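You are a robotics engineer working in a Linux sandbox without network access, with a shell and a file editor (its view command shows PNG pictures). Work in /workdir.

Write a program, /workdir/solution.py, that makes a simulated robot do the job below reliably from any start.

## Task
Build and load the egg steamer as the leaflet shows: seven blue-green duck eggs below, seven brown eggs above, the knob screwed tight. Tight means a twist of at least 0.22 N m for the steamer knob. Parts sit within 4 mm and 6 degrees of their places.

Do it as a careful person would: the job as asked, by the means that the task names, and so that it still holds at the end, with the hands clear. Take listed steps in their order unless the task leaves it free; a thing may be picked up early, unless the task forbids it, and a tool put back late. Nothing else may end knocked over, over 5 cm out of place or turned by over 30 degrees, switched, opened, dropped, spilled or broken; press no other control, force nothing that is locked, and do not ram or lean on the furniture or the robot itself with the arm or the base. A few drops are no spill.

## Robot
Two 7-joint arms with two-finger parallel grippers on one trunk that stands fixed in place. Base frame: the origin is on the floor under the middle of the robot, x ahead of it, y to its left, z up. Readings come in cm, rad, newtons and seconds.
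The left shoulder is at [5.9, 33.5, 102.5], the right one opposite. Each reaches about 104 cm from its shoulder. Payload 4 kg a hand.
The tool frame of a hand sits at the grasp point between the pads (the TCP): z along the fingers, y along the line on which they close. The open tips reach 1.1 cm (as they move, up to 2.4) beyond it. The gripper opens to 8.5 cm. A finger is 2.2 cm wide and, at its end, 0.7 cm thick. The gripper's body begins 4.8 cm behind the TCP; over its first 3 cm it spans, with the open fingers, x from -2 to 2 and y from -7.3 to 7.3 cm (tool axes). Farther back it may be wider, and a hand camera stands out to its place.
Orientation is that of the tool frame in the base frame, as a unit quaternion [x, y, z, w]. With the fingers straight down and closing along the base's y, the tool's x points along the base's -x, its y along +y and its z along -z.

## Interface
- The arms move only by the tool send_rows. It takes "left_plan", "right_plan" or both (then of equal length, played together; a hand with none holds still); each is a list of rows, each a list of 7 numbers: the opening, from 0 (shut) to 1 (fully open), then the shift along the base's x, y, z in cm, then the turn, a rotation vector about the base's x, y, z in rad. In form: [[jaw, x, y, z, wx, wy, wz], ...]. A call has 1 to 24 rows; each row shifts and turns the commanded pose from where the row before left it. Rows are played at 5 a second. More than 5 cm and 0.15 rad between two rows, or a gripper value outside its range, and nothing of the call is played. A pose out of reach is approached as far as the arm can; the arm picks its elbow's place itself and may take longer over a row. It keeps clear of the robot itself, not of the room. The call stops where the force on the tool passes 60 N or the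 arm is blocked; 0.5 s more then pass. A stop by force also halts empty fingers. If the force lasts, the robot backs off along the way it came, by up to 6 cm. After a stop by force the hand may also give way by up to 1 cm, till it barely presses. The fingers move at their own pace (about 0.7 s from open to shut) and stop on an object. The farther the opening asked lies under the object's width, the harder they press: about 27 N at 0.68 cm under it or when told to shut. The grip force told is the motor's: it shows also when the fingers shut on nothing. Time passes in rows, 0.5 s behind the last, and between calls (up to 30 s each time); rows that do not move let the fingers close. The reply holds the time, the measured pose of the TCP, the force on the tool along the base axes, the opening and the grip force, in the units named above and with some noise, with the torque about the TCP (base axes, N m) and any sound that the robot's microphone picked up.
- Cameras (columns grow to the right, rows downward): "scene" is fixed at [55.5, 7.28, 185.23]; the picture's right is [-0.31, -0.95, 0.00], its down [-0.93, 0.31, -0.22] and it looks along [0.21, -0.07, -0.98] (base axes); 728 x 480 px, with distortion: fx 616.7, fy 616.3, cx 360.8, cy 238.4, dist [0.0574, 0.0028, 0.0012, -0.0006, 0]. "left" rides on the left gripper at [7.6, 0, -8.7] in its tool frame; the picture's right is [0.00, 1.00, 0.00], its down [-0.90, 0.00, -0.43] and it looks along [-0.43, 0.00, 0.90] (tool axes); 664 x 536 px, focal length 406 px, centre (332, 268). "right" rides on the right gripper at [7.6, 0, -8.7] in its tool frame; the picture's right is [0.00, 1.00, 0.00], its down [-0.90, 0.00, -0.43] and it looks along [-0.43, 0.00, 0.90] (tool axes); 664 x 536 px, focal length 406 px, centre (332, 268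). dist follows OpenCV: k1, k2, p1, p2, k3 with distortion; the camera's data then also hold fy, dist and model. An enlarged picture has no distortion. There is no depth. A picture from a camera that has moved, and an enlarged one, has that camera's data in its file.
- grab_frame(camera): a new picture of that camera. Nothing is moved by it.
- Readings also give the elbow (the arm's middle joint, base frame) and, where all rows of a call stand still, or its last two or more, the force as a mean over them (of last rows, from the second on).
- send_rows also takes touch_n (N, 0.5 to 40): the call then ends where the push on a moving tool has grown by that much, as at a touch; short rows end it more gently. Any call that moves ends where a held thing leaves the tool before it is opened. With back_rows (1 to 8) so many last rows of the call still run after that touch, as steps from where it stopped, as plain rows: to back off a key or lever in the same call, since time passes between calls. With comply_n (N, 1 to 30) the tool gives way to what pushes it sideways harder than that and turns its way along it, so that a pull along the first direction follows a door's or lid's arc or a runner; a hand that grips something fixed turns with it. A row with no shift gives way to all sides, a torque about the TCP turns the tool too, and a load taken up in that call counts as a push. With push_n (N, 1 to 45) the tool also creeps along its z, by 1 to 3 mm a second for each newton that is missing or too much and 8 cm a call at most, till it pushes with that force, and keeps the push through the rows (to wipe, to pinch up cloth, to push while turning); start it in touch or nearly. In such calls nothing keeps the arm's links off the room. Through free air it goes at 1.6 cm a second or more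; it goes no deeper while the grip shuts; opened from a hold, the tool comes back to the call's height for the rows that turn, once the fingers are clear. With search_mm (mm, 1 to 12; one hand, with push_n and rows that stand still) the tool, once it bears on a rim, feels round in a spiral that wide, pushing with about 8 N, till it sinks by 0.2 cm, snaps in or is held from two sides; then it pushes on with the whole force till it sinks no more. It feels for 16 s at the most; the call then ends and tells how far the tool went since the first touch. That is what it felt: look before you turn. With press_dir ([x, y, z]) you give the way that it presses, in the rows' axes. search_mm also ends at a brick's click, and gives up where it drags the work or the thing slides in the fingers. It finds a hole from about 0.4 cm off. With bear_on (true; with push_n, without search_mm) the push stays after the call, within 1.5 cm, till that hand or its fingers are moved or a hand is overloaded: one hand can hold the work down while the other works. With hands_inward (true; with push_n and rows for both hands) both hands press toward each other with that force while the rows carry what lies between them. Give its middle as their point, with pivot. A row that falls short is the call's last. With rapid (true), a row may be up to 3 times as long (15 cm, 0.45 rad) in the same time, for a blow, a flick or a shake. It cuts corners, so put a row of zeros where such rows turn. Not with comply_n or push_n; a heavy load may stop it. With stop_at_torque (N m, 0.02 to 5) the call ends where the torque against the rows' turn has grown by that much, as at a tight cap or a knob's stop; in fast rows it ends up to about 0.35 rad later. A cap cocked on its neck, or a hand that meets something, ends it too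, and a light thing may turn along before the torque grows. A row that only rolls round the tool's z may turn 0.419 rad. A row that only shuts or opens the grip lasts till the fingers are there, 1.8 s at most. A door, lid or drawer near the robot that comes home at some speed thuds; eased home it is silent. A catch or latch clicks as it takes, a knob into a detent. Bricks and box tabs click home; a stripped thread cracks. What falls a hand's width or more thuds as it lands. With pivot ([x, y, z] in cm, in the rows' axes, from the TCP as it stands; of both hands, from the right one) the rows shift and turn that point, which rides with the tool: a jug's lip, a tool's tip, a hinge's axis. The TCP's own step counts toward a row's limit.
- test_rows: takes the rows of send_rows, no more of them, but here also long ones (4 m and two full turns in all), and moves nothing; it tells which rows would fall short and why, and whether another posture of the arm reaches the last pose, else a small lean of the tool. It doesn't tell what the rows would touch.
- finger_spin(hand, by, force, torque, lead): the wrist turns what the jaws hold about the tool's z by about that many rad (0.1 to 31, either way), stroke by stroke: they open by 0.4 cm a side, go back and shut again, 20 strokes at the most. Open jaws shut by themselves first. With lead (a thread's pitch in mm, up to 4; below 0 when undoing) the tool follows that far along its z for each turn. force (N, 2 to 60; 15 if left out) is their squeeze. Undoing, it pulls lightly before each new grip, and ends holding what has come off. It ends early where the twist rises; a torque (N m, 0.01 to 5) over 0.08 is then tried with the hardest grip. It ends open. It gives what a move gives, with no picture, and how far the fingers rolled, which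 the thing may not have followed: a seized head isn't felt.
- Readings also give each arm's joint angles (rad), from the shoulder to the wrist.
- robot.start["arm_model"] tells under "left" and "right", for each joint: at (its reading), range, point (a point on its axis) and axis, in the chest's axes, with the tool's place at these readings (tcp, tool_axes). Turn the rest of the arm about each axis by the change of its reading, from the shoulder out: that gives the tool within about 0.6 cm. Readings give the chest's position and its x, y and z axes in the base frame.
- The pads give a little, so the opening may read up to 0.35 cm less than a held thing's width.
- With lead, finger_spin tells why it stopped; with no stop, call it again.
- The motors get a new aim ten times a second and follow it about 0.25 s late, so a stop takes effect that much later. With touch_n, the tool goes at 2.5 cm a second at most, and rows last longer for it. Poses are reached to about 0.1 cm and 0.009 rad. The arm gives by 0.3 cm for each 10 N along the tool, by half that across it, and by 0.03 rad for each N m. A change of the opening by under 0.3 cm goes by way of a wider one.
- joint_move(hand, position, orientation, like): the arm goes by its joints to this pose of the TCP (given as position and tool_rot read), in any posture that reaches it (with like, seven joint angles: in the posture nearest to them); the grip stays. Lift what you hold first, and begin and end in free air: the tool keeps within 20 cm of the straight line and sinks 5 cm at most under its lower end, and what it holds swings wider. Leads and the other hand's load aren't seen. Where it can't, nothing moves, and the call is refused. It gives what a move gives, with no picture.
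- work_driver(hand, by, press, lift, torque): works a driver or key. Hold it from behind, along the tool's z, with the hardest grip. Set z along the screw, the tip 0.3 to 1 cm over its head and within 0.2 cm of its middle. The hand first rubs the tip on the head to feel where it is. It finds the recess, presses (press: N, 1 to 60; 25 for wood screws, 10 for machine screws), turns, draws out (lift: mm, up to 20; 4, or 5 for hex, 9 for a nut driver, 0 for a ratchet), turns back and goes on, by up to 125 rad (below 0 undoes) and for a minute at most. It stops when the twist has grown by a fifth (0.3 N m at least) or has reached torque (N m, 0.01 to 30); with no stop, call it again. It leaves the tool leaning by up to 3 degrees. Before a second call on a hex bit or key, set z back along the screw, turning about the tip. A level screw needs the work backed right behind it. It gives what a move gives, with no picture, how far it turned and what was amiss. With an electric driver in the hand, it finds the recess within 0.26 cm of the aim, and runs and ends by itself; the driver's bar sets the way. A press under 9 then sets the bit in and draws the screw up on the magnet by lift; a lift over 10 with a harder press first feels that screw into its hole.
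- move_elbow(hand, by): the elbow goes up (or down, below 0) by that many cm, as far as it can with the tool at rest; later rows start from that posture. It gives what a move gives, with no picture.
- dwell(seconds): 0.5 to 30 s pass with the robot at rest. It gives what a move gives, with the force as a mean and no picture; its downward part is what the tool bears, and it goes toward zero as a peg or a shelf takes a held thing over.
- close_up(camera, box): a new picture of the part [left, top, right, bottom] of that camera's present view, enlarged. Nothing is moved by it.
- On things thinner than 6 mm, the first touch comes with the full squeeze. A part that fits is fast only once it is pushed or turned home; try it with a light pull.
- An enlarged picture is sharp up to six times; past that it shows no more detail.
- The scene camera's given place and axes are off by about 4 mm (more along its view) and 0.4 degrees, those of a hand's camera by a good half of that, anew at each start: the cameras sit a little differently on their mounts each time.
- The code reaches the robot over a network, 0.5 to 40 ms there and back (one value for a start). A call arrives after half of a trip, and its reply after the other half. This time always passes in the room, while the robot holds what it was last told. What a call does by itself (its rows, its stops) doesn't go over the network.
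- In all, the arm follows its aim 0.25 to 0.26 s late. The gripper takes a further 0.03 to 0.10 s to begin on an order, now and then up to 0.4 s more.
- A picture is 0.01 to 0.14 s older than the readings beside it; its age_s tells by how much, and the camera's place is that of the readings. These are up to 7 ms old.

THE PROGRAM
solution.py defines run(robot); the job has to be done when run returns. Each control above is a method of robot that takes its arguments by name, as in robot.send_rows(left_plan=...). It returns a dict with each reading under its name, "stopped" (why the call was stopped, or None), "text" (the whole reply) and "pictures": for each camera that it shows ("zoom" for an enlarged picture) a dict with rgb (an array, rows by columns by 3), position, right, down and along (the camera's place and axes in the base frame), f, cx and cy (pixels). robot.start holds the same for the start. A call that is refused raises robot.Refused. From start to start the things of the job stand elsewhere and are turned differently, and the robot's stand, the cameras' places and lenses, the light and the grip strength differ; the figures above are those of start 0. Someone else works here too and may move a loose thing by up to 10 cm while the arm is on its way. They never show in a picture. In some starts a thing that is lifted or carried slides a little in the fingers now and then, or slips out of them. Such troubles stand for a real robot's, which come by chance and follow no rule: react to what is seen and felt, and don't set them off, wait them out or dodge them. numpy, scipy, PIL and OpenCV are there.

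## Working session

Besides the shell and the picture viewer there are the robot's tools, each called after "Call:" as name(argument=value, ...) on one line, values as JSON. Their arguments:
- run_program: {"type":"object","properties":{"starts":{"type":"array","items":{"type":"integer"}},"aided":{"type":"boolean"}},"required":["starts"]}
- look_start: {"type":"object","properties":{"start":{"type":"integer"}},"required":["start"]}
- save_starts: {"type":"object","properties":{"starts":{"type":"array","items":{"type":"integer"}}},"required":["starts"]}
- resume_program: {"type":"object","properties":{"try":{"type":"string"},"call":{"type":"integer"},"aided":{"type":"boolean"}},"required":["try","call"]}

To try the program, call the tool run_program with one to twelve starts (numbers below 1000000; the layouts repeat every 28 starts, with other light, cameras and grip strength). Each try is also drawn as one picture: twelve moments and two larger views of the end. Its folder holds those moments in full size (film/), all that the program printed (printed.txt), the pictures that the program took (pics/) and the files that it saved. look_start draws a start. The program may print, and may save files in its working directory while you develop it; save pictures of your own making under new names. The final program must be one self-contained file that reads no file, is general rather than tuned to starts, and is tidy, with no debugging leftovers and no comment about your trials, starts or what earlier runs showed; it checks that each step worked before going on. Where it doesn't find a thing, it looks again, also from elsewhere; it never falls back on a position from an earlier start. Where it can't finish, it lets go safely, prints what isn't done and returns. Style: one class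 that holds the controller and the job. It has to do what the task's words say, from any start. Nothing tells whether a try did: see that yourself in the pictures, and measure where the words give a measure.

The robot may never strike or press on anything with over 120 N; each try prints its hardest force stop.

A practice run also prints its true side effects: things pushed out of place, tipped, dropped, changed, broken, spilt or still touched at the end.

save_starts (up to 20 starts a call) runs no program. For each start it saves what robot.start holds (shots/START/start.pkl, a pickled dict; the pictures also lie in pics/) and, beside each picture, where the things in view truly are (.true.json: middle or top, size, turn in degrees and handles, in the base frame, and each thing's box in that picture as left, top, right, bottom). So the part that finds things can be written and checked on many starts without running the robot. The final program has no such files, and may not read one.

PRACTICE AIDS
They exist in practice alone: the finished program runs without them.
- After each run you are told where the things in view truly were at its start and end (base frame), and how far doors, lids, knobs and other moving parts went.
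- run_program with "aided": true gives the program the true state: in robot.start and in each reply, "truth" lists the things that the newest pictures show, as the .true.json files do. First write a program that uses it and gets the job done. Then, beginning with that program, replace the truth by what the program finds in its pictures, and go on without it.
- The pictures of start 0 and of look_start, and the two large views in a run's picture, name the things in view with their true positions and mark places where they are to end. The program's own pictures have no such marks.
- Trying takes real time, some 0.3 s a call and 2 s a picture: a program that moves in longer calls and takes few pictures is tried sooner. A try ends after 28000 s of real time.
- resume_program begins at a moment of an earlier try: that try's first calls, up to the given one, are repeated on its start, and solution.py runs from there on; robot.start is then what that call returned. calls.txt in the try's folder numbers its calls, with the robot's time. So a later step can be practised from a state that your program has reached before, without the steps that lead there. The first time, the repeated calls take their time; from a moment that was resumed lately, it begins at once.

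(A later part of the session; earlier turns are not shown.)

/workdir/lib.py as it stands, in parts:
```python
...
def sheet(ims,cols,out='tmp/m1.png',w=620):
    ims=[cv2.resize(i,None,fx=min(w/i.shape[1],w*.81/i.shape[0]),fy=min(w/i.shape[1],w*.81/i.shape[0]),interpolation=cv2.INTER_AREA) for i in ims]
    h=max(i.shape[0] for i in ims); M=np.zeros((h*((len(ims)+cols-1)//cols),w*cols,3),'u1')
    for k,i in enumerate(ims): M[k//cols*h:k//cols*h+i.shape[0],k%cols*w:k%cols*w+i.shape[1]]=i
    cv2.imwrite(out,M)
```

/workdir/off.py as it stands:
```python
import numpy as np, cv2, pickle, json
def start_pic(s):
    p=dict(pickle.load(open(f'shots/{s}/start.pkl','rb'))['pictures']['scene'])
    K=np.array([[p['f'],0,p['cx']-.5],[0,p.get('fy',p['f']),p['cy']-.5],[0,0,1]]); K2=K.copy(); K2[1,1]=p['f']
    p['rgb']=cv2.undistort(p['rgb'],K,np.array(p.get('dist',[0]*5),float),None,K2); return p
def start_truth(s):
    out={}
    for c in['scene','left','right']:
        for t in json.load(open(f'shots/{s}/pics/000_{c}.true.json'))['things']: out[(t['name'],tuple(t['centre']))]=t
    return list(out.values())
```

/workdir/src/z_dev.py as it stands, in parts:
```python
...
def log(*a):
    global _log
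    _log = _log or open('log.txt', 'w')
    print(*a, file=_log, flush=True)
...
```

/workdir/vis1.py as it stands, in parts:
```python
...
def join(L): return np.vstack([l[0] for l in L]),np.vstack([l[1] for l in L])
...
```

```bash
cd /workdir && Q=1 W=260 ./lg 031_start169 "tightening" '1,400' | grep -E "stop_at|STEP|find|TROUBLE" | cut -c1-200 | head -60; grep "T steamer foot" runs/031_start169/log.txt
```

```text
STEP tightening 20 t=960.9 wall=1506 call=516
 find knob score 0.87 at [75.81 3.01 92.78] d [0.05 0.02 0. ] turn [-0. 0. 0.]
 t=978.5 r n=17 [75.4 3.2 93.67] [-27. 50. -0.] F[1.5, -1.1, -0.6] T[0.02, 0.05, -0.02] w3.52 q[ 1.1 1.2 1.1 0.8 -0.2 1. -1.2] e[ 26. 1. 117.] stop_at_torque: 0.13 
 t=988.5 r n=17 [75.38 3.22 93.65] [-27. 50. -0.] F[0.0, -2.5, -0.1] T[-0.04, 0.03, -0.02] w3.54 q[ 1.1 1.2 1.1 0.8 -0.2 1. -1.1] e[ 26. 1. 116.] stop_at_torque: 0.13 
 t=998.9 r n=17 [75.37 3.23 93.64] [-27. 50. -0.] F[5.1, -0.3, 0.0] T[0.04, -0.02, 0.0] w3.48 q[ 1.1 1.2 1.1 0.8 -0.2 1. -1.2] e[ 26. 2. 117.] stop_at_torque: 0.13 
 t=1009.5 r n=17 [75.37 3.23 93.6 ] [-28. 50. -0.] F[2.0, -1.5, 0.1] T[0.06, 0.03, 0.0] w3.54 q[ 1.1 1.2 1.1 0.8 -0.2 1. -1.2] e[ 26. 1. 116.] stop_at_torque: 0.13 
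 t=1019.4 r n=17 [75.39 3.23 93.55] [-28. 50. -0.] F[3.2, -1.6, -0.1] T[-0.02, 0.05, 0.0] w3.49 q[ 1.1 1.2 1.1 0.8 -0.2 1. -1.2] e[ 25. 1. 116.] stop_at_torque: 0.13 
 t=1029.3 r n=17 [75.46 3.17 93.5 ] [-28. 50. 0.] F[6.6, -1.4, 0.2] T[-0.01, -0.01, 0.05] w3.56 q[ 1.1 1.2 1.1 0.8 -0.2 1. -1.2] e[ 26. 2. 116.] stop_at_torque: 0.13 
 t=1039.7 r n=17 [75.5 3.15 93.38] [-27. 50. -0.] F[4.7, -2.1, 0.8] T[0.0, 0.07, 0.05] w3.45 q[ 1.1 1.2 1.1 0.8 -0.2 1. -1.1] e[ 26. 2. 116.] stop_at_torque: 0.13 
 t=1050.0 r n=17 [75.53 3.12 93.38] [-28. 50. 0.] F[8.8, -0.8, 0.4] T[-0.04, 0.03, 0.04] w3.56 q[ 1.1 1.2 1.1 0.8 -0.2 1. -1.1] e[ 26. 2. 116.] stop_at_torque: 0.13 
 t=1060.5 r n=17 [75.51 3.11 93.41] [-28. 50. 0.] F[4.1, -1.9, 0.1] T[-0.17, -0.04, 0.04] w3.55 q[ 1.1 1.2 1.1 0.8 -0.2 1. -1.1] e[ 26. 2. 116.] stop_at_torque: 0.13 
 t=1071.1 r n=17 [75.48 3.15 93.37] [-28. 50. 0.] F[5.4, -1.6, -0.1] T[-0.04, 0.03, 0.0] w3.47 q[ 1.1 1.2 1.1 0.8 -0.2 1. -1.1] e[ 26. 2. 116.] stop_at_torque: 0.13 
 t=1081.4 r n=17 [75.45 3.18 93.32] [-27. 50. -0.] F[6.0, -2.2, 0.5] T[-0.05, 0.05, 0.06] w3.51 q[ 1.1 1.2 1. 0.8 -0.2 1. -1.2] e[ 26. 2. 116.] stop_at_torque: 0.13 
 t=1091.7 r n=17 [75.49 3.14 93.27] [-28. 50. -0.] F[4.1, -3.9, 0.4] T[0.0, -0.03, 0.02] w3.55 q[ 1.1 1.2 1. 0.8 -0.1 1. -1.2] e[ 26. 1. 117.] stop_at_torque: 0.13 
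 t=1102.1 r n=17 [75.46 3.14 93.23] [-28. 50. 0.] F[5.2, -2.1, 0.4] T[-0.04, 0.04, 0.0] w3.56 q[ 1.1 1.2 1. 0.8 -0.1 1. -1.2] e[ 26. 1. 117.] stop_at_torque: 0.13 
 t=1113.2 r n=17 [75.45 3.15 93.2 ] [-28. 50. -0.] F[3.8, -4.0, -0.3] T[-0.16, 0.07, -0.03] w3.48 q[ 1.1 1.2 1. 0.8 -0.1 1. -1.2] e[ 26. 1. 117.] stop_at_torque: 0.13 
 t=1123.6 r n=17 [75.48 3.13 93.14] [-28. 50. 0.] F[7.9, -3.6, -0.1] T[0.04, -0.04, 0.04] w3.57 q[ 1.1 1.2 1. 0.8 -0.1 1. -1.2] e[ 26. 1. 116.] stop_at_torque: 0.13 
 t=1133.9 r n=17 [75.55 3.1 93.07] [-28. 50. 0.] F[8.7, -3.1, 0.0] T[-0.1, -0.07, 0.04] w3.57 q[ 1.1 1.2 1. 0.8 -0.1 1. -1.2] e[ 26. 1. 117.] stop_at_torque: 0.13 
 t=1144.8 r n=17 [75.55 3.1 93.06] [-28. 50. 0.] F[7.8, -4.6, 0.0] T[0.0, 0.02, 0.0] w3.45 q[ 1.1 1.2 1. 0.8 -0.1 1. -1.2] e[ 26. 1. 117.] stop_at_torque: 0.13 
 t=1155.2 r n=17 [75.51 3.12 93.03] [-28. 50. 0.] F[7.2, -5.4, -0.3] T[0.05, 0.0, -0.01] w3.51 q[ 1.1 1.2 1. 0.8 -0.1 1. -1.2] e[ 26. 1. 117.] stop_at_torque: 0.13 
 t=1186.0 r n=17 [75.44 3.15 93.06] [-28. 50. -0.] F[6.8, -4.0, 0.6] T[-0.11, -0.03, 0.0] w3.44 q[ 1.1 1.2 1. 0.8 -0.2 1. -1.2] e[ 26. 1. 116.] stop_at_torque: 0.13 
 t=1217.5 r n=17 [75.52 3.12 92.97] [-28. 50. -0.] F[7.7, -6.1, -0.9] T[-0.01, -0.06, 0.01] w3.53 q[ 1.1 1.2 1.1 0.8 -0.3 1. -1.1] e[ 26. 2. 115.] stop_at_torque: 0.13 
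 t=1247.1 r n=17 [75.36 3.22 93.06] [-28. 50. -0.] F[6.5, -6.3, 1.3] T[-0.02, -0.09, -0.02] w3.54 q[ 1.1 1.3 1.2 0.8 -0.4 1. -1.1] e[ 25. 3. 114.] stop_at_torque: 0.13 
 t=1277.1 r n=17 [75.51 3.12 92.98] [-28. 50. -0.] F[6.9, -9.2, -0.1] T[-0.01, -0.12, -0.04] w3.5 q[ 1.1 1.3 1.3 0.8 -0.5 1.1 -1. ] e[ 25. 3. 113.] stop_at_torque: 0.13 
TROUBLE RuntimeError: the right hand did not get where it was sent last fit knob [75.81 3.01 92.78] 0.87 [do_job, do_step, tighten_knob, regrip, turn_to, move]
STEP tightening 20 t=1338.9 wall=2679 call=713
 find knob score 0.88 at [75.55 3.08 92.1 ] d [ 0.01 -0.05 0. ] turn [0. 0. 0.]
 t=1356.8 l n=17 [75.41 3.59 92.92] [-79. 50. -0.] F[-3.4, 2.0, -0.7] T[0.03, 0.02, -0.04] w3.55 q[-0.3 1.3 -1.2 0.9 0.4 0.9 1.1] e[ 45. 44. 114.] stop_at_torque: 0.13 
 t=1383.8 l n=17 [75.13 3.29 93.04] [-25. 50. 0.] F[-0.4, 0.1, 0.2] T[0.07, -0.02, -0.17] w3.56 q[ 0.4 0.7 -0. 1.6 0.2 -0. -0.1] e[ 32. 23. 134.] stop_at_torque: 0.13 [STOP 9 ue grew by the amount ask
    T steamer foot [75.8, 3.0, 83.1] yaw -89.0 tilt 0
    T steamer foot [75.8, 3.0, 83.1] yaw -89.0 tilt 0
    T steamer foot [75.8, 3.0, 83.1] yaw -89.0 tilt 0
    T steamer foot [75.8, 3.0, 83.1] yaw -89.0 tilt 0
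    T steamer foot [75.8, 3.0, 83.1] yaw -89.0 tilt 0
    T steamer foot [75.8, 3.0, 83.1] yaw -89.0 tilt 0
    T steamer foot [75.8, 3.0, 83.1] yaw -89.0 tilt 0
    T steamer foot [75.8, 3.0, 83.1] yaw -89.0 tilt 0
    T steamer foot [75.8, 3.0, 83.1] yaw -89.0 tilt 0
    T steamer foot [75.5, 3.1, 83.1] yaw -89.0 tilt 0
    T steamer foot [75.5, 3.1, 83.1] yaw -89.0 tilt 0
```

```bash
cd /workdir && for s in 168 170 171 173 174; do echo == $s; Q=1 W=260 ./lg 031_start$s "tightening" '1,400' | grep -E "stop_at|find" | cut -c1-150 | awk 'NR<=2 || NR%6==0 {print} END {print NR, $0}'; done
```

```text
== 168
 find knob score 0.80 at [85.02 2.92 92.97] d [ 0.01 0.05 -0. ] turn [0. 0. 0.]
 t=979.6 l n=14 [84.84 3.56 93.83] [-66. 50. 0.] F[3.9, 0.2, -0.8] T[0.05, 0.0, 0.03] w3.56 q[-0.1 1.4 -1.3 0.5 0.6 1. 0.9] e[ 47. 38. 112.] stop_at_t
 t=1016.8 l n=14 [84.89 3.49 93.73] [-66. 50. 0.] F[0.5, 0.7, -0.4] T[0.0, 0.0, 0.06] w3.57 q[-0.1 1.3 -0.9 0.5 0.1 1. 1.1] e[ 46. 37. 115.] stop_at_t
 t=1069.6 l n=14 [84.95 3.36 93.42] [-66. 50. 0.] F[-0.5, -1.2, 0.6] T[0.03, -0.04, 0.01] w3.56 q[-0.1 1.3 -0.9 0.5 0.1 1. 1.1] e[ 46. 36. 115.] stop_
 t=1122.4 l n=14 [84.98 3.28 93.22] [-67. 50. 0.] F[-2.0, -1.1, -0.5] T[0.02, 0.04, -0.01] w3.48 q[-0.1 1.3 -0.9 0.5 0.1 1. 1.1] e[ 46. 36. 115.] stop
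 t=1177.5 l n=14 [85.02 3.18 92.95] [-67. 50. 0.] F[-1.8, -0.9, 0.0] T[0.08, 0.04, -0.01] w3.46 q[-0.1 1.3 -0.9 0.5 0.1 1. 1.1] e[ 46. 36. 115.] stop_
25  t=1186.3 l n=14 [85.08 3.03 92.91] [-63. 50. -0.] F[1.0, 0.5, 0.1] T[0.03, -0.03, -0.29] w3.54 q[-0.1 1.3 -0.9 0.6 0.1 0.8 1. ] e[ 46. 37. 116.] stop
== 170
 find knob score 0.84 at [82.75 5.39 92.87] d [-0.02 0.09 -0. ] turn [0. 0. 0.]
 t=1009.7 l n=15 [82.57 5.85 93.83] [-70. 50. 0.] F[4.9, -3.2, 0.5] T[-0.02, 0.05, 0.07] w3.56 q[-0.2 1.3 -1.1 0.7 0.3 1. 1.1] e[ 45. 41. 114.] stop_a
 t=1049.3 l n=15 [82.53 5.94 93.66] [-70. 50. -0.] F[4.1, -1.9, -0.1] T[-0.01, 0.0, 0.05] w3.56 q[-0.2 1.3 -0.9 0.7 0.1 1. 1.1] e[ 46. 40. 116.] stop_
 t=1109.7 l n=15 [82.41 6.2 93.52] [-70. 50. 0.] F[8.3, -1.1, -0.5] T[0.03, 0.12, 0.05] w3.54 q[-0.2 1.3 -1. 0.7 0.1 1. 1.1] e[ 45. 40. 116.] stop_at_
 t=1169.5 l n=15 [82.3 6.39 93.25] [-70. 50. 0.] F[8.1, -0.6, -0.3] T[0.0, -0.19, 0.07] w3.51 q[-0.2 1.2 -0.9 0.7 0.1 0.9 1.2] e[ 45. 41. 117.] stop_a
 t=1229.7 l n=15 [81.88 6.88 93.01] [-62. 50. 0.] F[-0.7, -1.0, 1.5] T[0.04, -0.01, -0.16] w3.52 q[-0.2 1.2 -0.9 0.9 0.1 0.7 1. ] e[ 44. 42. 120.] sto
24  t=1229.7 l n=15 [81.88 6.88 93.01] [-62. 50. 0.] F[-0.7, -1.0, 1.5] T[0.04, -0.01, -0.16] w3.52 q[-0.2 1.2 -0.9 0.9 0.1 0.7 1. ] e[ 44. 42. 120.] sto
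== 171
 find knob score 0.82 at [82.56 1.53 92.9 ] d [ 0.01 0.06 -0. ] turn [0. 0. 0.]
 t=1124.0 l n=15 [82.36 2.27 93.66] [-73. 50. 0.] F[2.1, -0.3, 0.1] T[0.01, 0.0, 0.05] w3.54 q[-0.1 1.4 -1.4 0.5 0.7 1.1 1. ] e[ 47. 38. 110.] stop_at
 t=1161.8 l n=15 [82.38 2.15 93.57] [-73. 50. 0.] F[5.2, -3.5, 0.7] T[-0.03, -0.01, -0.01] w3.58 q[-0.1 1.4 -1.4 0.6 0.6 1.1 1. ] e[ 47. 39. 111.] sto
 t=1220.0 l n=15 [82.45 1.9 93.23] [-73. 50. -0.] F[1.0, -4.2, 0.3] T[-0.01, -0.02, -0.02] w3.54 q[-0.1 1.3 -1. 0.5 0.2 1. 1.1] e[ 46. 36. 114.] stop_
 t=1279.1 l n=15 [82.51 1.74 92.96] [-73. 50. 0.] F[0.7, -3.9, 1.5] T[0.0, 0.06, 0.02] w3.54 q[-0.1 1.3 -1. 0.5 0.2 1. 1.1] e[ 47. 36. 114.] stop_at_t
 t=1338.2 l n=15 [82.55 1.58 92.81] [-73. 50. 0.] F[0.2, -7.4, -0.1] T[-0.01, 0.01, 0.01] w3.56 q[-0.1 1.3 -1. 0.5 0.2 1. 1.1] e[ 47. 36. 114.] stop_a
25  t=1365.6 l n=15 [82.59 1.6 92.73] [-25. 50. 0.] F[2.1, 0.8, -0.4] T[-0.02, -0.01, -0.11] w3.5 q[ 0.3 0.9 -0.1 1.3 0. 0.1 0.1] e[ 37. 23. 129.] stop_a
== 173
 find knob score 0.83 at [80.52 6.02 92.9 ] d [0.02 0.11 0. ] turn [0. 0. 0.]
 t=1096.7 l n=17 [80.34 6.5 93.73] [-75. 50. -0.] F[1.5, -2.8, -0.1] T[0.03, -0.03, 0.05] w3.51 q[-0.2 1.3 -1.2 0.6 0.4 1.1 1.1] e[ 46. 42. 113.] stop
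 t=1139.2 l n=17 [80.34 6.4 93.7 ] [-75. 50. -0.] F[0.8, 0.0, -0.5] T[0.02, 0.01, -0.01] w3.54 q[-0.2 1.3 -1.2 0.7 0.4 1.1 1.1] e[ 46. 42. 113.] stop_
 t=1200.2 l n=17 [80.34 6.57 93.38] [-75. 50. -0.] F[-4.9, 3.2, 0.1] T[0.04, -0.04, 0.0] w3.56 q[-0.2 1.3 -1.1 0.7 0.3 1.1 1.1] e[ 46. 42. 114.] stop_
 t=1262.2 l n=17 [80.35 6.51 93.1 ] [-75. 50. -0.] F[-3.3, 3.8, 0.6] T[0.15, 0.04, 0.03] w3.5 q[-0.2 1.3 -1.2 0.7 0.4 1.1 1.1] e[ 46. 42. 113.] stop_a
21  t=1291.8 l n=17 [79.93 5.86 92.99] [ 6. 50. -0.] F[-0.1, 0.4, 1.2] T[0.01, -0.03, -0.12] w3.57 q[ 0.9 0.9 0.7 1.3 0. 0.3 -0.8] e[ 28. 7. 127.] stop_a
== 174
 find knob score 0.84 at [80.08 5.04 92.86] d [ 0.05 0.03 -0. ] turn [0. 0. 0.]
 t=959.3 l n=17 [79.95 5.39 93.71] [-76. 50. -0.] F[3.3, -4.4, 0.1] T[0.06, 0.04, 0.07] w3.53 q[-0.2 1.3 -1.1 0.7 0.2 1.1 1.2] e[ 46. 41. 115.] stop_a
 t=1000.9 l n=17 [79.92 5.41 93.57] [-76. 50. 0.] F[1.5, -3.4, 0.2] T[0.03, 0.07, 0.0] w3.56 q[-0.2 1.3 -1.2 0.7 0.4 1.1 1.1] e[ 46. 42. 113.] stop_at
 t=1062.4 l n=17 [79.9 5.43 93.34] [-76. 50. -0.] F[-0.4, 0.1, -0.2] T[0.0, -0.02, -0.03] w3.58 q[-0.2 1.3 -1.2 0.7 0.4 1.1 1.1] e[ 46. 42. 113.] stop
 t=1125.2 l n=17 [79.92 5.42 93.09] [-76. 50. 0.] F[1.4, 0.7, 0.1] T[-0.01, 0.0, -0.05] w3.44 q[-0.2 1.3 -1.2 0.7 0.4 1. 1.1] e[ 45. 42. 113.] stop_at
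21  t=1155.1 l n=17 [79.55 5.1 92.85] [-19. 50. 0.] F[0.2, 0.8, 0.4] T[0.01, -0.05, -0.2] w3.52 q[ 0.4 0.8 0.1 1.4 0.2 0. -0.3] e[ 34. 22. 132.] stop_at_
```

```bash
cd /workdir && cat > al <<'EOF'
#!/usr/bin/env python3
# al RUNPREFIX : egg alignment (upper less lower, degrees) at each truth listing with hen eggs on top
import sys, re, glob, numpy as np
for d in sorted(glob.glob(f'/workdir/runs/{sys.argv[1]}*')):
    blocks, cur, step = [], [], ''
    for l in open(d + '/log.txt'):
        m = re.match(r'\s+T (.*?) \[(.*?)\] yaw (\S+) tilt (\S+)', l)
        if m: cur.append((m[1], np.array(eval(m[2])), float(m[4])))
        else:
            if cur: blocks.append((step, cur)); cur = []
            if l.startswith(('STEP', 'END')): step = l.split(' t=')[0].strip()
    if cur: blocks.append((step, cur))
    out = []
    for step, b in blocks:
        foot = [p for n, p, t in b if 'foot' in n]
        hens = [p for n, p, t in b if n == 'hen egg' and p[2] > 84]
        ducks = [p for n, p, t in b if n == 'duck egg' and 78.4 < p[2]]
        if not foot or len(hens) < 3 or len(ducks) < 3: continue
        ang = lambda ps: np.angle(np.mean([np.exp(7j * np.arctan2(*(p - foot[0])[1::-1])) for p in ps]))
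        e = np.degrees(np.angle(np.exp(1j * (ang(hens) - ang(ducks))))) / 7
        out.append(f"{step.replace('STEP ', '')}: {e:+.1f} (low {np.degrees(ang(ducks))/7:+.1f}; {len(ducks)}/{len(hens)}; tilt {max(t for n, p, t in b if 'egg' in n and n != 'egg plate'):.0f})")
    print(d.split('/')[-1], ' | '.join(out))
EOF
chmod +x al; ./al 031; ./al 027
```

```text
031_start168 hen egg 17: +1.0 (low -13.9; 6/6; tilt 91) | sleeve 18: +1.2 (low -13.9; 6/6; tilt 92) | knob 19: +1.0 (low -13.9; 6/6; tilt 91) | tightening 20: +0.6 (low -14.2; 6/6; tilt 91) | END: +0.6 (low -14.2; 6/6; tilt 91)
031_start169 hen egg 17: -2.2 (low -15.7; 7/5; tilt 92) | sleeve 18: -2.0 (low -15.5; 7/5; tilt 92) | knob 19: -2.0 (low -15.5; 7/5; tilt 92) | tightening 20: -2.1 (low -15.9; 7/5; tilt 93) | END: -2.1 (low -15.9; 7/5; tilt 93)
031_start170 hen egg 17: +0.7 (low -11.6; 7/5; tilt 92) | sleeve 18: +0.1 (low -11.9; 7/5; tilt 92) | knob 19: +0.1 (low -11.9; 7/5; tilt 92) | tightening 20: +0.3 (low -12.0; 7/5; tilt 92) | END: +0.3 (low -12.0; 7/5; tilt 92)
031_start171 hen egg 17: +1.1 (low -14.0; 7/5; tilt 93) | sleeve 18: +0.8 (low -13.7; 7/5; tilt 93) | knob 19: +0.8 (low -13.7; 7/5; tilt 93) | tightening 20: +0.6 (low -14.3; 7/5; tilt 93) | END: +0.6 (low -14.3; 7/5; tilt 93)
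031_start173 hen egg 17: +0.3 (low -12.5; 7/5; tilt 93) | sleeve 18: +0.3 (low -12.5; 7/5; tilt 93) | knob 19: +0.4 (low -12.5; 7/5; tilt 93) | tightening 20: +0.6 (low -13.0; 7/5; tilt 93) | END: +0.6 (low -13.0; 7/5; tilt 93)
031_start174 hen egg 17: +0.9 (low -11.5; 7/5; tilt 93) | sleeve 18: +0.6 (low -11.1; 7/5; tilt 93) | knob 19: +0.6 (low -11.1; 7/5; tilt 93) | tightening 20: +0.8 (low -11.8; 7/5; tilt 93) | END: +0.8 (low -11.8; 7/5; tilt 93)
027_start60 hen egg 17: -1.4 (low -10.1; 7/5; tilt 92) | sleeve 18: -1.5 (low -10.0; 7/5; tilt 92) | knob 19: -1.4 (low -10.1; 7/5; tilt 92) | tightening 20: -1.5 (low -10.8; 7/5; tilt 93) | END: -1.5 (low -10.8; 7/5; tilt 93)
027_start64 hen egg 17: +0.2 (low -20.2; 7/5; tilt 92) | sleeve 18: +0.1 (low -20.3; 7/5; tilt 92) | tightening 20: -0.3 (low -20.9; 7/5; tilt 93) | END: -0.3 (low -20.9; 7/5; tilt 93)
027_start66 hen egg 17: +0.1 (low -20.3; 7/5; tilt 92) | sleeve 18: +0.2 (low -20.3; 7/5; tilt 92) | knob 19: +0.2 (low -20.3; 7/5; tilt 92) | tightening 20: +0.4 (low -20.8; 7/5; tilt 92) | END: +0.4 (low -20.8; 7/5; tilt 92)
027_start68 hen egg 17: -0.6 (low -13.6; 7/5; tilt 91) | sleeve 18: -0.5 (low -13.6; 7/5; tilt 91) | knob 19: -0.8 (low -13.6; 7/5; tilt 91) | tightening 20: -0.8 (low -14.4; 7/5; tilt 91) | END: -0.8 (low -14.4; 7/5; tilt 91)
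```

```bash
cd /workdir && ls tmp | head -100; ls runs | head -20; ls runs/001*/pics runs/002*/pics 2>/dev/null | head -40
```

```text
a.png
all.py
b.png
e.py
e1.py
e_cinch.py
ed1.py
ed2.py
ed3.py
m1.png
m2.png
resume.py
rods
t_ba.py
t_c2.py
t_c3.py
t_c4.py
t_cal.py
t_col.py
t_d.py
t_dk.py
t_e.py
t_el.py
t_ext.py
t_f.py
t_g.py
t_ik.py
t_k.py
t_k2.py
t_k3.py
t_k4.py
t_l.py
t_p.py
t_plan.py
t_q.py
t_r.py
t_r2.py
t_r3.py
t_rod.py
t_rp.py
t_s.py
t_s2.py
t_sp.py
t_sur.py
t_v.py
t_x.py
x.py
x_data1.py
x_data2.py
x_knob.py
x_probe.py
x_survey.py
002_start0
003_start0
004_start0
005_start0
006_start0
007_start0
008_start0
009_start0
010_start0
011_start0
012_start0
013_start0
013_start1
013_start2
013_start3
013_start4
013_start5
013_start6
014_start1
014_start11
runs/002_start0/pics:
000_left.json
000_left.png
000_right.json
000_right.png
000_scene.json
000_scene.png
001_zoom.json
001_zoom.png
002_zoom.json
002_zoom.png
003_zoom.json
003_zoom.png
004_zoom.json
004_zoom.png
005_zoom.json
005_zoom.png
006_zoom.json
006_zoom.png
007_zoom.json
007_zoom.png
008_zoom.json
008_zoom.png
009_zoom.json
009_zoom.png
010_zoom.json
010_zoom.png
```

```bash
cd /workdir && ls runs/003_start0/pics runs/004_start0/pics | grep png | tr '\n' ' '; cat runs/002_start0/solution.py | head -40; cat lib.py | head -40
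```

```text
000_left.png 000_right.png 000_scene.png 001_zoom.png 005_left.png 008_left.png 011_left.png 013_left.png 015_left.png 018_left.png 019_right.png 000_left.png 000_right.png 000_scene.png 009_left.png 010_zoom.png 013_zoom.png 017_zoom.png 021_zoom.png 024_zoom.png 030_left.png 031_zoom.png 035_right.png 036_zoom.png 037_zoom.png from PIL import Image
def run(robot):
    s = robot.start
    print({k:(v if k not in('pictures',) else list(v)) for k,v in s.items()})
    for i,box in enumerate([[0,0,330,190],[0,20,120,110],[90,10,210,100],[180,0,300,90],[50,80,170,180],[140,60,260,160],[210,50,330,150],[290,250,450,360],[270,150,400,280],[390,50,520,170]]):
        r = robot.close_up(camera='scene', box=box)
        p=r['pictures']['zoom']
        print(box,p['rgb'].shape,{k:v for k,v in p.items() if k!='rgb'}, r['t'] if 't' in r else None)
    print(r['text'])
import glob,os,pickle,json,time
_here=os.path.dirname(os.path.abspath(__file__))
open(_here+'/tmp/all.py','w').write(''.join(open(_f).read() for _f in sorted(glob.glob(_here+'/src/[a-w]_*.py')))); exec(compile(open(_here+'/tmp/all.py').read(),_here+'/tmp/all.py','exec'))
np.set_printoptions(precision=2,suppress=True,linewidth=170)
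from off import start_pic,start_truth
def load_pic(f):
    j=json.load(open(f[:-4]+'.json')); j['rgb']=cv2.imread(f)[...,::-1].copy(); return j
def overlay(view,things,scale=2,text=True):
    im=cv2.resize(np.clip(view.rgb,0,255).astype('u1')[...,::-1],None,fx=scale,fy=scale,interpolation=cv2.INTER_CUBIC)
    for t in things:
        _,px,_,seen=traced(view,t)
        for p,s in zip(px,seen):
            if s: cv2.circle(im,tuple(np.clip((p+.5)*scale*8-4,-1e5,1e5).astype(int).tolist()),8,(255,0,255),-1,cv2.LINE_AA,3)
        if text: cv2.putText(im,f'{t.kind[:5]} {t.score:.2f}',tuple(np.clip(project(view,t.middle)*scale,-1e5,1e5).astype(int).tolist()),0,.4,(0,255,255),1,cv2.LINE_AA)
    return im
def load_view(run,n):
    d=pickle.load(open(f'runs/{run}/v{n:03d}.pkl','rb')); v=d['view']; v.rgb=v.rgb.astype('f4'); v.shade=cv2.GaussianBlur(np.log(v.rgb+25),(0,0),.8); v.heeded=np.ones(v.rgb.shape[:2],'u1'); return SimpleNamespace(**d)
def sheet(ims,cols,out='tmp/m1.png',w=620):
    ims=[cv2.resize(i,None,fx=min(w/i.shape[1],w*.81/i.shape[0]),fy=min(w/i.shape[1],w*.81/i.shape[0]),interpolation=cv2.INTER_AREA) for i in ims]
    h=max(i.shape[0] for i in ims); M=np.zeros((h*((len(ims)+cols-1)//cols),w*cols,3),'u1')
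    for k,i in enumerate(ims): M[k//cols*h:k//cols*h+i.shape[0],k%cols*w:k%cols*w+i.shape[1]]=i
    cv2.imwrite(out,M)
```

```bash
cd /workdir && cat > tmp/t_leaf.py <<'EOF'
from lib import *
ims=[cv2.imread(f'runs/003_start0/pics/{n}.png') for n in ('001_zoom','005_left','008_left','011_left','013_left','015_left','018_left','019_right')]
sheet(ims,4,w=330)
EOF
./py tmp/t_leaf.py
```

```text
(no output)
```

View /workdir/tmp/m1.png

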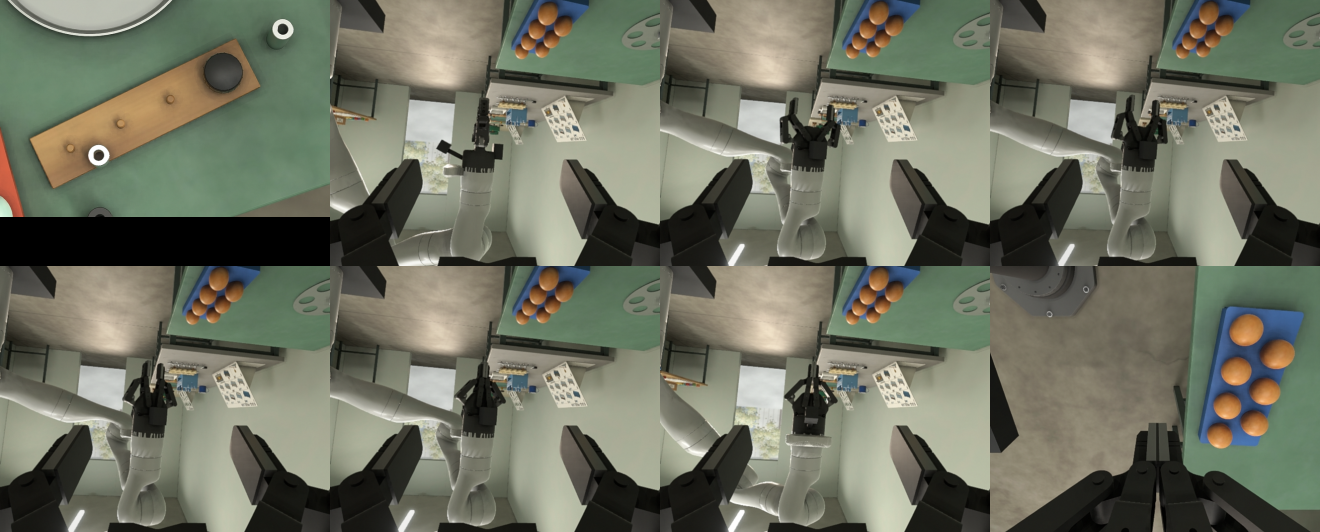

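```bash
cd /workdir && cat > tmp/t_leaf.py <<'EOF'
from lib import *
ims=[cv2.imread(f'runs/002_start0/pics/00{n}_zoom.png') for n in (1,2,3,4,5,6,7)]
ims+=[cv2.imread(f'runs/004_start0/pics/{n}.png') for n in ('009_left','010_zoom')]
sheet(ims,3,w=520)
EOF
./py tmp/t_leaf.py
```

```text
(no output)
```

View /workdir/tmp/m1.png

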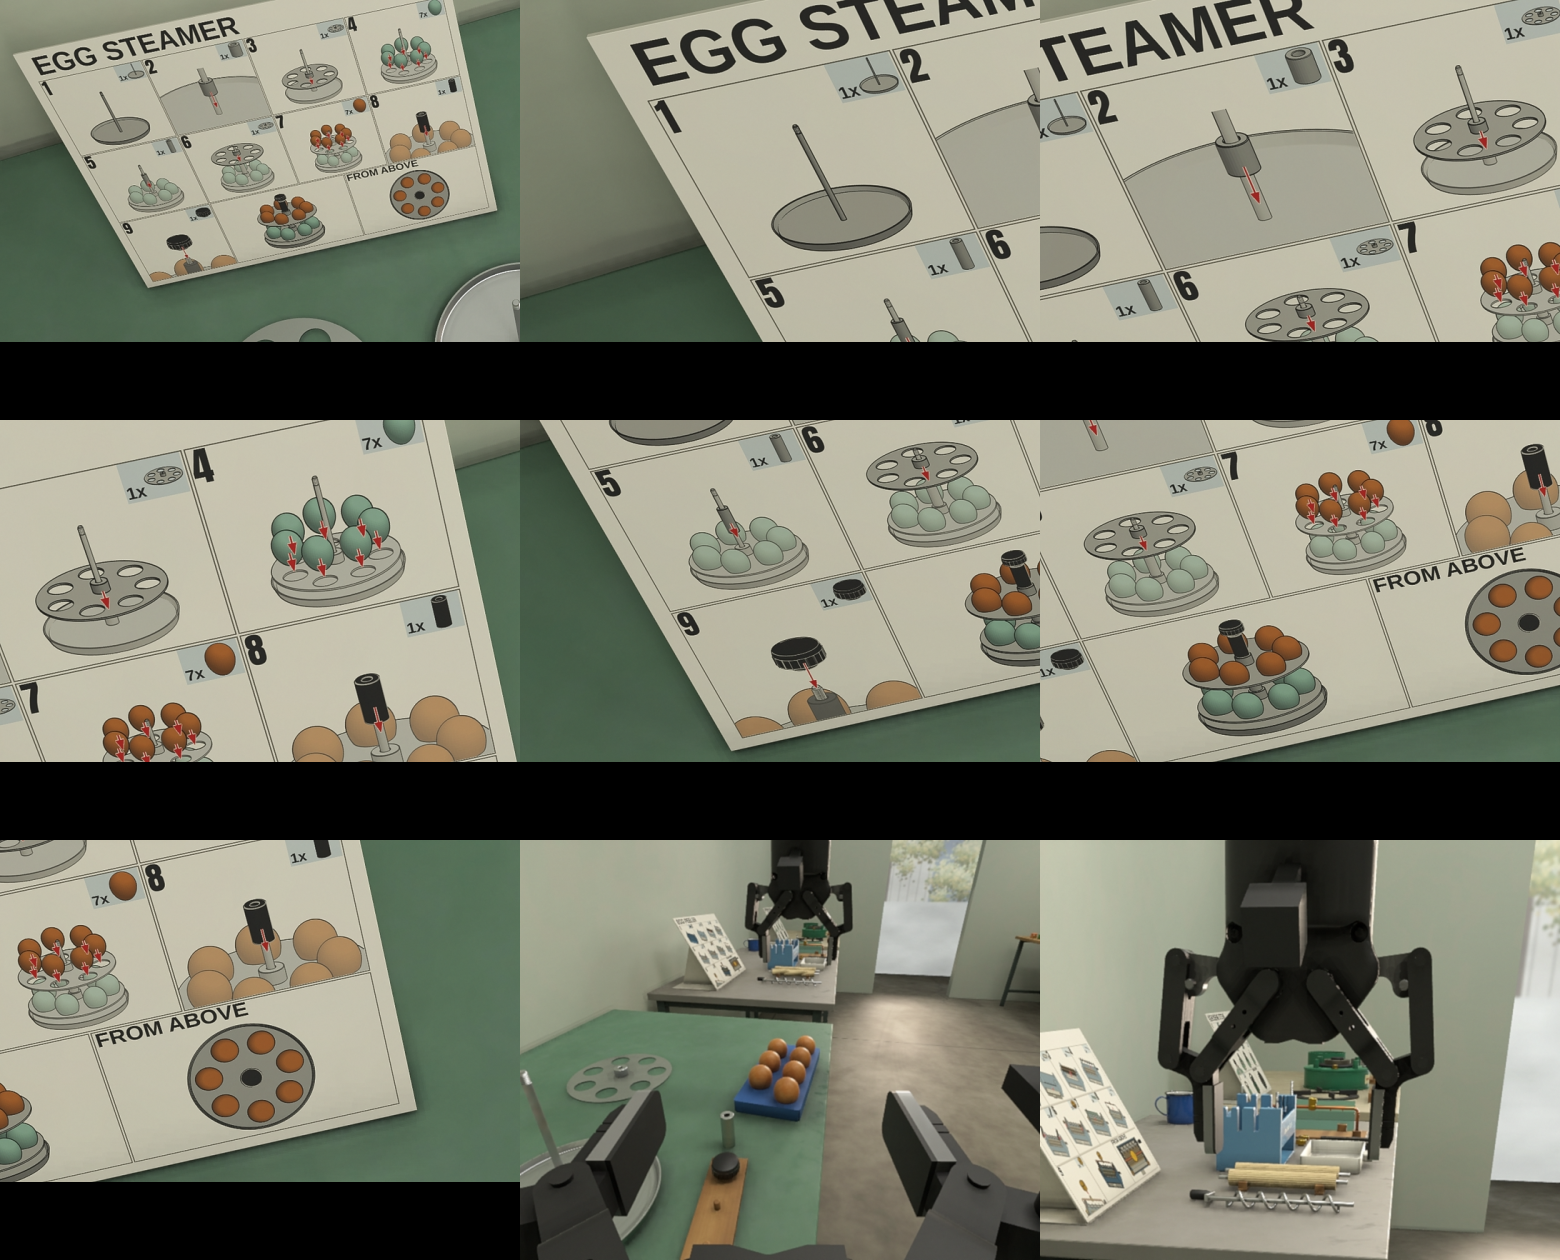

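```bash
cd /workdir && grep -l "not properly in the fingers" runs/*/printed.txt; for r in runs/031_* runs/027_* runs/018_*; do echo "$r $(grep -h -m1 -o ' g[12][0-9.]* ' $r/log.txt | head -1): $(grep '^    hold' $r/log.txt | sed 's/.*hold \([a-z]*\) .*-> d \[\(.*\)\] turn \[\(.*\)\]/\1 \2 \3/' | awk '{d=sqrt($2^2+$3^2+$4^2); t=sqrt($5^2+$6^2+$7^2); printf "%s %.2f/%.0f ", substr($1,1,2), d, t}')"; done
```

```text
runs/018_start58/printed.txt
runs/018_start63/printed.txt
runs/031_start171/printed.txt
runs/031_start173/printed.txt
runs/031_start168  g15.3 : sh 0.06/1 pl 0.05/1 du 0.06/0 du 0.12/0 du 0.11/0 du 0.06/0 du 0.09/0 du 0.07/0 du 0.07/0 lo 0.08/0 pl 0.08/2 he 0.07/0 he 0.11/0 he 0.06/0 he 0.10/0 he 0.11/0 he 0.06/0 he 0.08/0 sl 0.07/1 kn 0.18/0 
runs/031_start169  g21.3 : sh 0.14/1 pl 0.07/0 du 0.07/0 du 0.10/0 du 0.07/0 du 0.12/0 du 0.05/0 du 0.06/0 du 0.11/0 lo 0.05/1 pl 0.02/0 he 0.07/0 he 0.08/0 he 0.08/0 he 0.08/0 he 0.07/0 he 0.07/0 he 0.04/0 sl 0.21/0 kn 0.09/0 
runs/031_start170  g25.2 : sh 0.07/2 pl 0.00/0 du 0.08/0 du 0.12/0 du 0.08/0 du 0.08/0 du 0.03/0 du 0.06/0 du 0.10/0 lo 0.07/1 pl 0.00/0 he 0.06/0 he 0.05/0 he 0.04/0 he 0.08/0 he 0.05/0 he 0.07/0 he 0.06/0 sl 0.05/1 kn 0.08/0 
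runs/031_start171  g15.6 : sh 0.09/1 pl 0.02/0 du 0.09/0 du 0.10/0 du 0.08/0 du 0.05/0 du 0.09/0 du 0.10/0 du 0.05/0 lo 0.22/1 pl 0.06/0 he 0.04/0 he 0.09/0 he 0.07/0 he 0.07/0 he 0.06/0 he 0.04/0 he 0.05/0 sl 0.09/1 kn 0.05/0 
runs/031_start173  g28.8 : sh 0.16/1 pl 0.09/1 du 0.08/0 du 0.11/0 du 0.08/0 du 0.10/0 du 0.13/0 du 0.08/0 du 0.10/0 lo 0.12/0 pl 0.04/0 he 0.11/0 he 0.08/0 he 0.09/0 he 0.09/0 he 0.09/0 he 0.08/0 he 0.10/0 sl 0.07/1 kn 0.06/0 
runs/031_start174  g19.2 : sh 0.10/1 pl 0.12/1 du 0.16/0 du 0.09/0 du 0.13/0 du 0.10/0 du 0.11/0 du 0.14/0 du 0.14/0 lo 0.04/1 pl 0.00/0 he 0.08/0 he 0.08/0 he 0.06/0 he 0.07/0 he 0.08/0 he 0.07/0 he 0.06/0 sl 0.18/1 kn 0.12/0 
runs/027_start60  g17.8 : sh 0.08/1 pl 0.11/3 du 0.08/0 du 0.06/0 du 0.11/0 du 0.03/0 du 0.14/0 du 0.12/0 du 0.08/0 lo 0.20/0 pl 0.10/0 he 0.06/0 he 0.04/0 he 0.08/0 he 0.06/0 he 0.10/0 he 0.11/0 he 0.08/0 sl 0.14/1 kn 0.07/0 
runs/027_start64  g22.3 : sh 0.15/1 pl 0.13/5 du 0.08/0 du 0.11/0 du 0.10/0 du 0.06/0 du 0.08/0 du 0.10/0 du 0.05/0 lo 0.11/1 lo 0.13/1 pl 0.05/0 he 0.08/0 he 0.10/0 he 0.08/0 he 0.04/0 he 0.07/0 he 0.07/0 he 0.04/0 sl 0.09/1 kn 0.19/0 
runs/027_start66  g21.9 : sh 0.18/1 pl 0.11/2 du 0.05/0 du 0.09/0 du 0.08/0 du 0.06/0 du 0.08/0 du 0.06/0 du 0.08/0 lo 0.06/0 pl 0.08/0 he 0.05/0 he 0.03/0 he 0.05/0 he 0.04/0 he 0.04/0 he 0.09/0 he 0.07/0 sl 0.06/0 kn 0.14/0 
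runs/027_start68  g28.6 : sh 0.05/1 pl 0.01/0 du 0.05/0 du 0.07/0 du 0.06/0 du 0.06/0 du 0.08/0 du 0.06/0 du 0.07/0 lo 0.04/1 pl 0.06/0 he 0.05/0 he 0.03/0 he 0.05/0 he 0.06/0 he 0.07/0 he 0.04/0 he 0.06/0 sl 0.06/1 kn 0.13/0 
runs/018_start56  g15.4 : sh 0.10/1 pl 0.08/0 du 0.08/0 du 0.09/0 du 0.11/0 du 0.09/0 du 0.08/0 du 0.11/0 du 0.07/0 lo 0.09/0 pl 0.04/2 pl 0.06/0 he 0.09/0 he 0.09/0 he 0.09/0 he 0.08/0 he 0.09/0 he 0.09/0 he 0.08/0 sl 0.05/1 kn 0.26/0 
runs/018_start57  g27.4 : sh 0.13/0 pl 0.08/0 du 0.05/0 du 0.13/0 du 0.07/0 du 0.11/0 du 0.05/0 du 0.07/0 du 0.07/0 lo 0.16/1 pl 0.07/0 he 0.01/0 he 0.09/0 he 0.07/0 he 0.04/0 he 0.05/0 he 0.08/0 he 0.07/0 sl 0.04/0 kn 0.26/0 
runs/018_start58  g22.0 : sh 0.08/0 pl 0.06/0 du 0.10/0 du 0.14/0 du 0.06/0 du 0.07/0 du 0.05/0 du 0.04/0 du 0.07/0 lo 0.19/1 pl 0.00/0 he 0.05/0 he 0.06/0 he 0.07/0 he 0.09/0 he 0.02/0 he 0.08/0 he 0.10/0 sl 0.05/1 kn 0.26/0 
runs/018_start59  g21.5 : sh 0.11/1 pl 0.10/2 du 0.11/0 du 0.10/0 du 0.10/0 du 0.09/0 du 0.09/0 du 0.07/0 du 0.15/0 lo 0.22/1 pl 0.09/0 he 0.09/0 he 0.13/0 he 0.09/0 he 0.13/0 he 0.13/0 he 0.10/0 he 0.14/0 sl 0.17/1 kn 0.20/0 
runs/018_start61  g19.4 : sh 0.10/1 pl 0.06/0 du 0.08/0 du 0.08/0 du 0.06/0 du 0.09/0 du 0.09/0 du 0.10/0 du 0.05/0 lo 0.16/0 pl 0.09/3 he 0.08/0 he 0.08/0 he 0.05/0 he 0.04/0 he 0.05/0 he 0.05/0 he 0.07/0 sl 0.07/1 kn 0.23/0 kn 0.22/0 
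runs/018_start62  g27.4 : sh 0.15/0 sh 0.13/0 pl 0.05/1 pl 0.02/0 du 0.07/0 du 0.09/0 du 0.05/0 du 0.08/0 du 0.07/0 du 0.09/0 du 0.08/0 lo 0.11/1 pl 0.10/1 he 0.12/0 he 0.13/0 he 0.11/0 he 0.10/0 he 0.08/0 he 0.10/0 he 0.09/0 sl 0.09/1 kn 0.21/0 
runs/018_start63  g16.7 : sh 0.28/1 pl 0.70/4 du 0.15/0 du 0.13/0 du 0.13/0 du 0.10/0 du 0.11/0 du 0.12/0 du 0.13/0 lo 0.13/0 pl 0.07/0 he 0.08/0 he 0.10/0 he 0.07/0 he 0.10/0 he 0.08/0 he 0.09/0 he 0.07/0 sl 0.20/1 kn 0.20/0 
runs/018_start67 : 
```

```bash
cd /workdir && ./tr 018_start58 5 1 200; ./tr 018_start63 5 1 200; grep -A40 "^TROUBLE" runs/031_start171/log.txt | grep -E "^    S plate|^    T egg plate" ; grep -E "^    S plate" runs/031_start171/log.txt runs/031_start173/log.txt runs/018_start58/log.txt runs/018_start63/log.txt
```

```text
 find plate score 0.96 at [84.69 32.17 75. ] d [ 0. 0.01 -0. ] turn [0. 0.01 0. ]
 t=144.9 l n=15 [83.74 32.86 76.81] [-37. 52. -0.] F[-0.9, -0.2, 0.8] T[-0.02, -0.02, -0.02] w4.18 q[-0.6 1.3 -0.7 1.2 -0.5 0.3 1.6] touch_n: 4 
 t=146.5 l n=1 [83.84 32.77 76.81] [-37. 52. -0.] F[-1.0, 0.3, -0.4] T[-0.02, 0.0, 0.01] w2.48 q[-0.6 1.3 -0.7 1.2 -0.5 0.3 1.6] 
 t=148.1 l n=5 [83.9 32.79 79.85] [-37. 52. -0.] F[-0.3, 0.6, -2.3] T[0.04, 0.02, 0.0] w2.44 q[-0.6 1.2 -0.7 1.2 -0.5 0.3 1.6] 
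 t=151.1 l n=11 [73.42 18.88 93.16] [-27. 52. -0.] F[-0.3, -2.8, 1.3] T[0.22, 0.05, 0.18] w1.77 q[-0.4 0.8 -0.8 1.8 -0.7 -0.2 1.3] [STOP 8 thing left the tool; the commanded pose is now the measured o
TROUBLE RuntimeError: the plate is not properly in the fingers last fit plate [84.69 32.17 75. ] 0.96 [do_job, do_step, thread, start_on_rod, go_to_best, travel, move, check_hold]
 t=152.4 l n=1 [73.56 19.39 92.92] [-27. 52. -0.] F[0.3, 0.4, 0.8] T[0.02, -0.01, 0.02] w2.55 q[-0.4 0.8 -0.8 1.8 -0.7 -0.2 1.3] 
 find plate score 0.94 at [ 91.45 -30.53 75. ] d [-0.01 0.01 0. ] turn [ 0. -0.01 -0.17]
 t=482.2 r n=15 [ 90.38 -30.61 76.79] [ 2. 52. -0.] F[0.5, -0.3, 0.5] T[0.03, -0.03, 0.01] w4.14 q[-0.1 1.2 -0.2 1.2 -0.5 -0.2 0.7] touch_n: 4 
 t=483.8 r n=1 [ 90.33 -30.6 76.94] [ 2. 52. 0.] F[0.2, -0.3, 1.6] T[0.06, -0.01, -0.12] w2.54 q[-0.1 1.2 -0.2 1.2 -0.5 -0.2 0.7] 
 t=485.4 r n=5 [ 90.29 -30.64 79.79] [ 2. 52. 0.] F[-0.2, -0.5, -1.1] T[0.03, 0.0, -0.04] w2.54 q[-0.1 1.1 -0.2 1.2 -0.6 -0.2 0.7] 
 t=488.6 r n=13 [ 72.47 -18.68 89.54] [14. 53. -0.] F[-0.2, 2.9, 1.1] T[-0.16, 0.15, -0.17] w2.05 q[-0.1 0.7 -0.4 1.9 -0.4 -0.4 0.6] [STOP 8 d thing left the tool; the commanded pose is now the measur
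TROUBLE RuntimeError: the plate is not properly in the fingers last fit plate [ 91.45 -30.53 75. ] 0.94 [do_job, do_step, thread, start_on_rod, go_to_best, travel, move, check_hold]
 t=489.5 r n=1 [ 72.54 -19.09 89.34] [14. 52. -0.] F[-0.4, 0.2, -1.1] T[-0.01, -0.02, 0.04] w2.81 q[-0.1 0.8 -0.4 1.9 -0.4 -0.4 0.6] 
runs/031_start171/log.txt:    S plate [82.71 29.69 75.  ] yaw -8 lean 0.0 score 0.94
runs/031_start171/log.txt:    S plate [ 77.76 -29.27  75.  ] yaw -22 lean 0.0 score 0.94
runs/031_start171/log.txt:    S plate [ 77.71 -29.25  75.  ] yaw -22 lean 0.0 score 0.94
runs/031_start171/log.txt:    S plate [82.84 29.72 75.  ] yaw -8 lean 0.0 score 0.94
runs/031_start171/log.txt:    S plate [80.63 26.38 75.  ] yaw -4 lean 0.0 score 0.95
runs/031_start171/log.txt:    S plate [ 77.72 -29.28  75.  ] yaw -22 lean 0.0 score 0.94
runs/031_start173/log.txt:    S plate [82.81 36.2  75.  ] yaw 6 lean 0.0 score 0.93
runs/031_start173/log.txt:    S plate [ 95.31 -26.12  75.  ] yaw -6 lean 0.0 score 0.83
runs/031_start173/log.txt:    S plate [ 95.31 -26.24  75.  ] yaw -7 lean 0.0 score 0.83
runs/031_start173/log.txt:    S plate [82.98 36.24 75.  ] yaw 6 lean 0.0 score 0.94
runs/031_start173/log.txt:    S plate [80.36  5.99 78.  ] yaw -109 lean 1.0 score 0.00
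runs/031_start173/log.txt:    S plate [ 95.42 -26.25  75.  ] yaw -11 lean 0.0 score 0.83
runs/018_start58/log.txt:    S plate [84.61 31.97 75.  ] yaw 18 lean 0.0 score 0.96
runs/018_start58/log.txt:    S plate [100.49 -22.09  75.  ] yaw -13 lean 0.0 score 0.92
runs/018_start58/log.txt:    S plate [84.68 32.16 75.  ] yaw 18 lean 0.0 score 0.97
runs/018_start58/log.txt:    S plate [100.29 -21.93  75.  ] yaw -13 lean 0.0 score 0.92
runs/018_start58/log.txt:    S plate [82.57 29.54 75.  ] yaw 13 lean 0.0 score 0.97
runs/018_start58/log.txt:    S plate [100.28 -21.93  75.  ] yaw -13 lean 0.0 score 0.92
runs/018_start63/log.txt:    S plate [81.39 24.56 75.  ] yaw -16 lean 0.0 score 0.98
runs/018_start63/log.txt:    S plate [ 89.65 -30.69  75.  ] yaw 10 lean 0.0 score 0.94
runs/018_start63/log.txt:    S plate [82.5  24.99 75.  ] yaw -16 lean 0.0 score 0.98
runs/018_start63/log.txt:    S plate [ 91.46 -30.54  75.  ] yaw 10 lean 0.0 score 0.94
runs/018_start63/log.txt:    S plate [74.95 -3.71 78.  ] yaw -116 lean 1.5 score 0.00
runs/018_start63/log.txt:    S plate [ 85.91 -27.21  75.  ] yaw -1 lean 0.0 score 0.96
```

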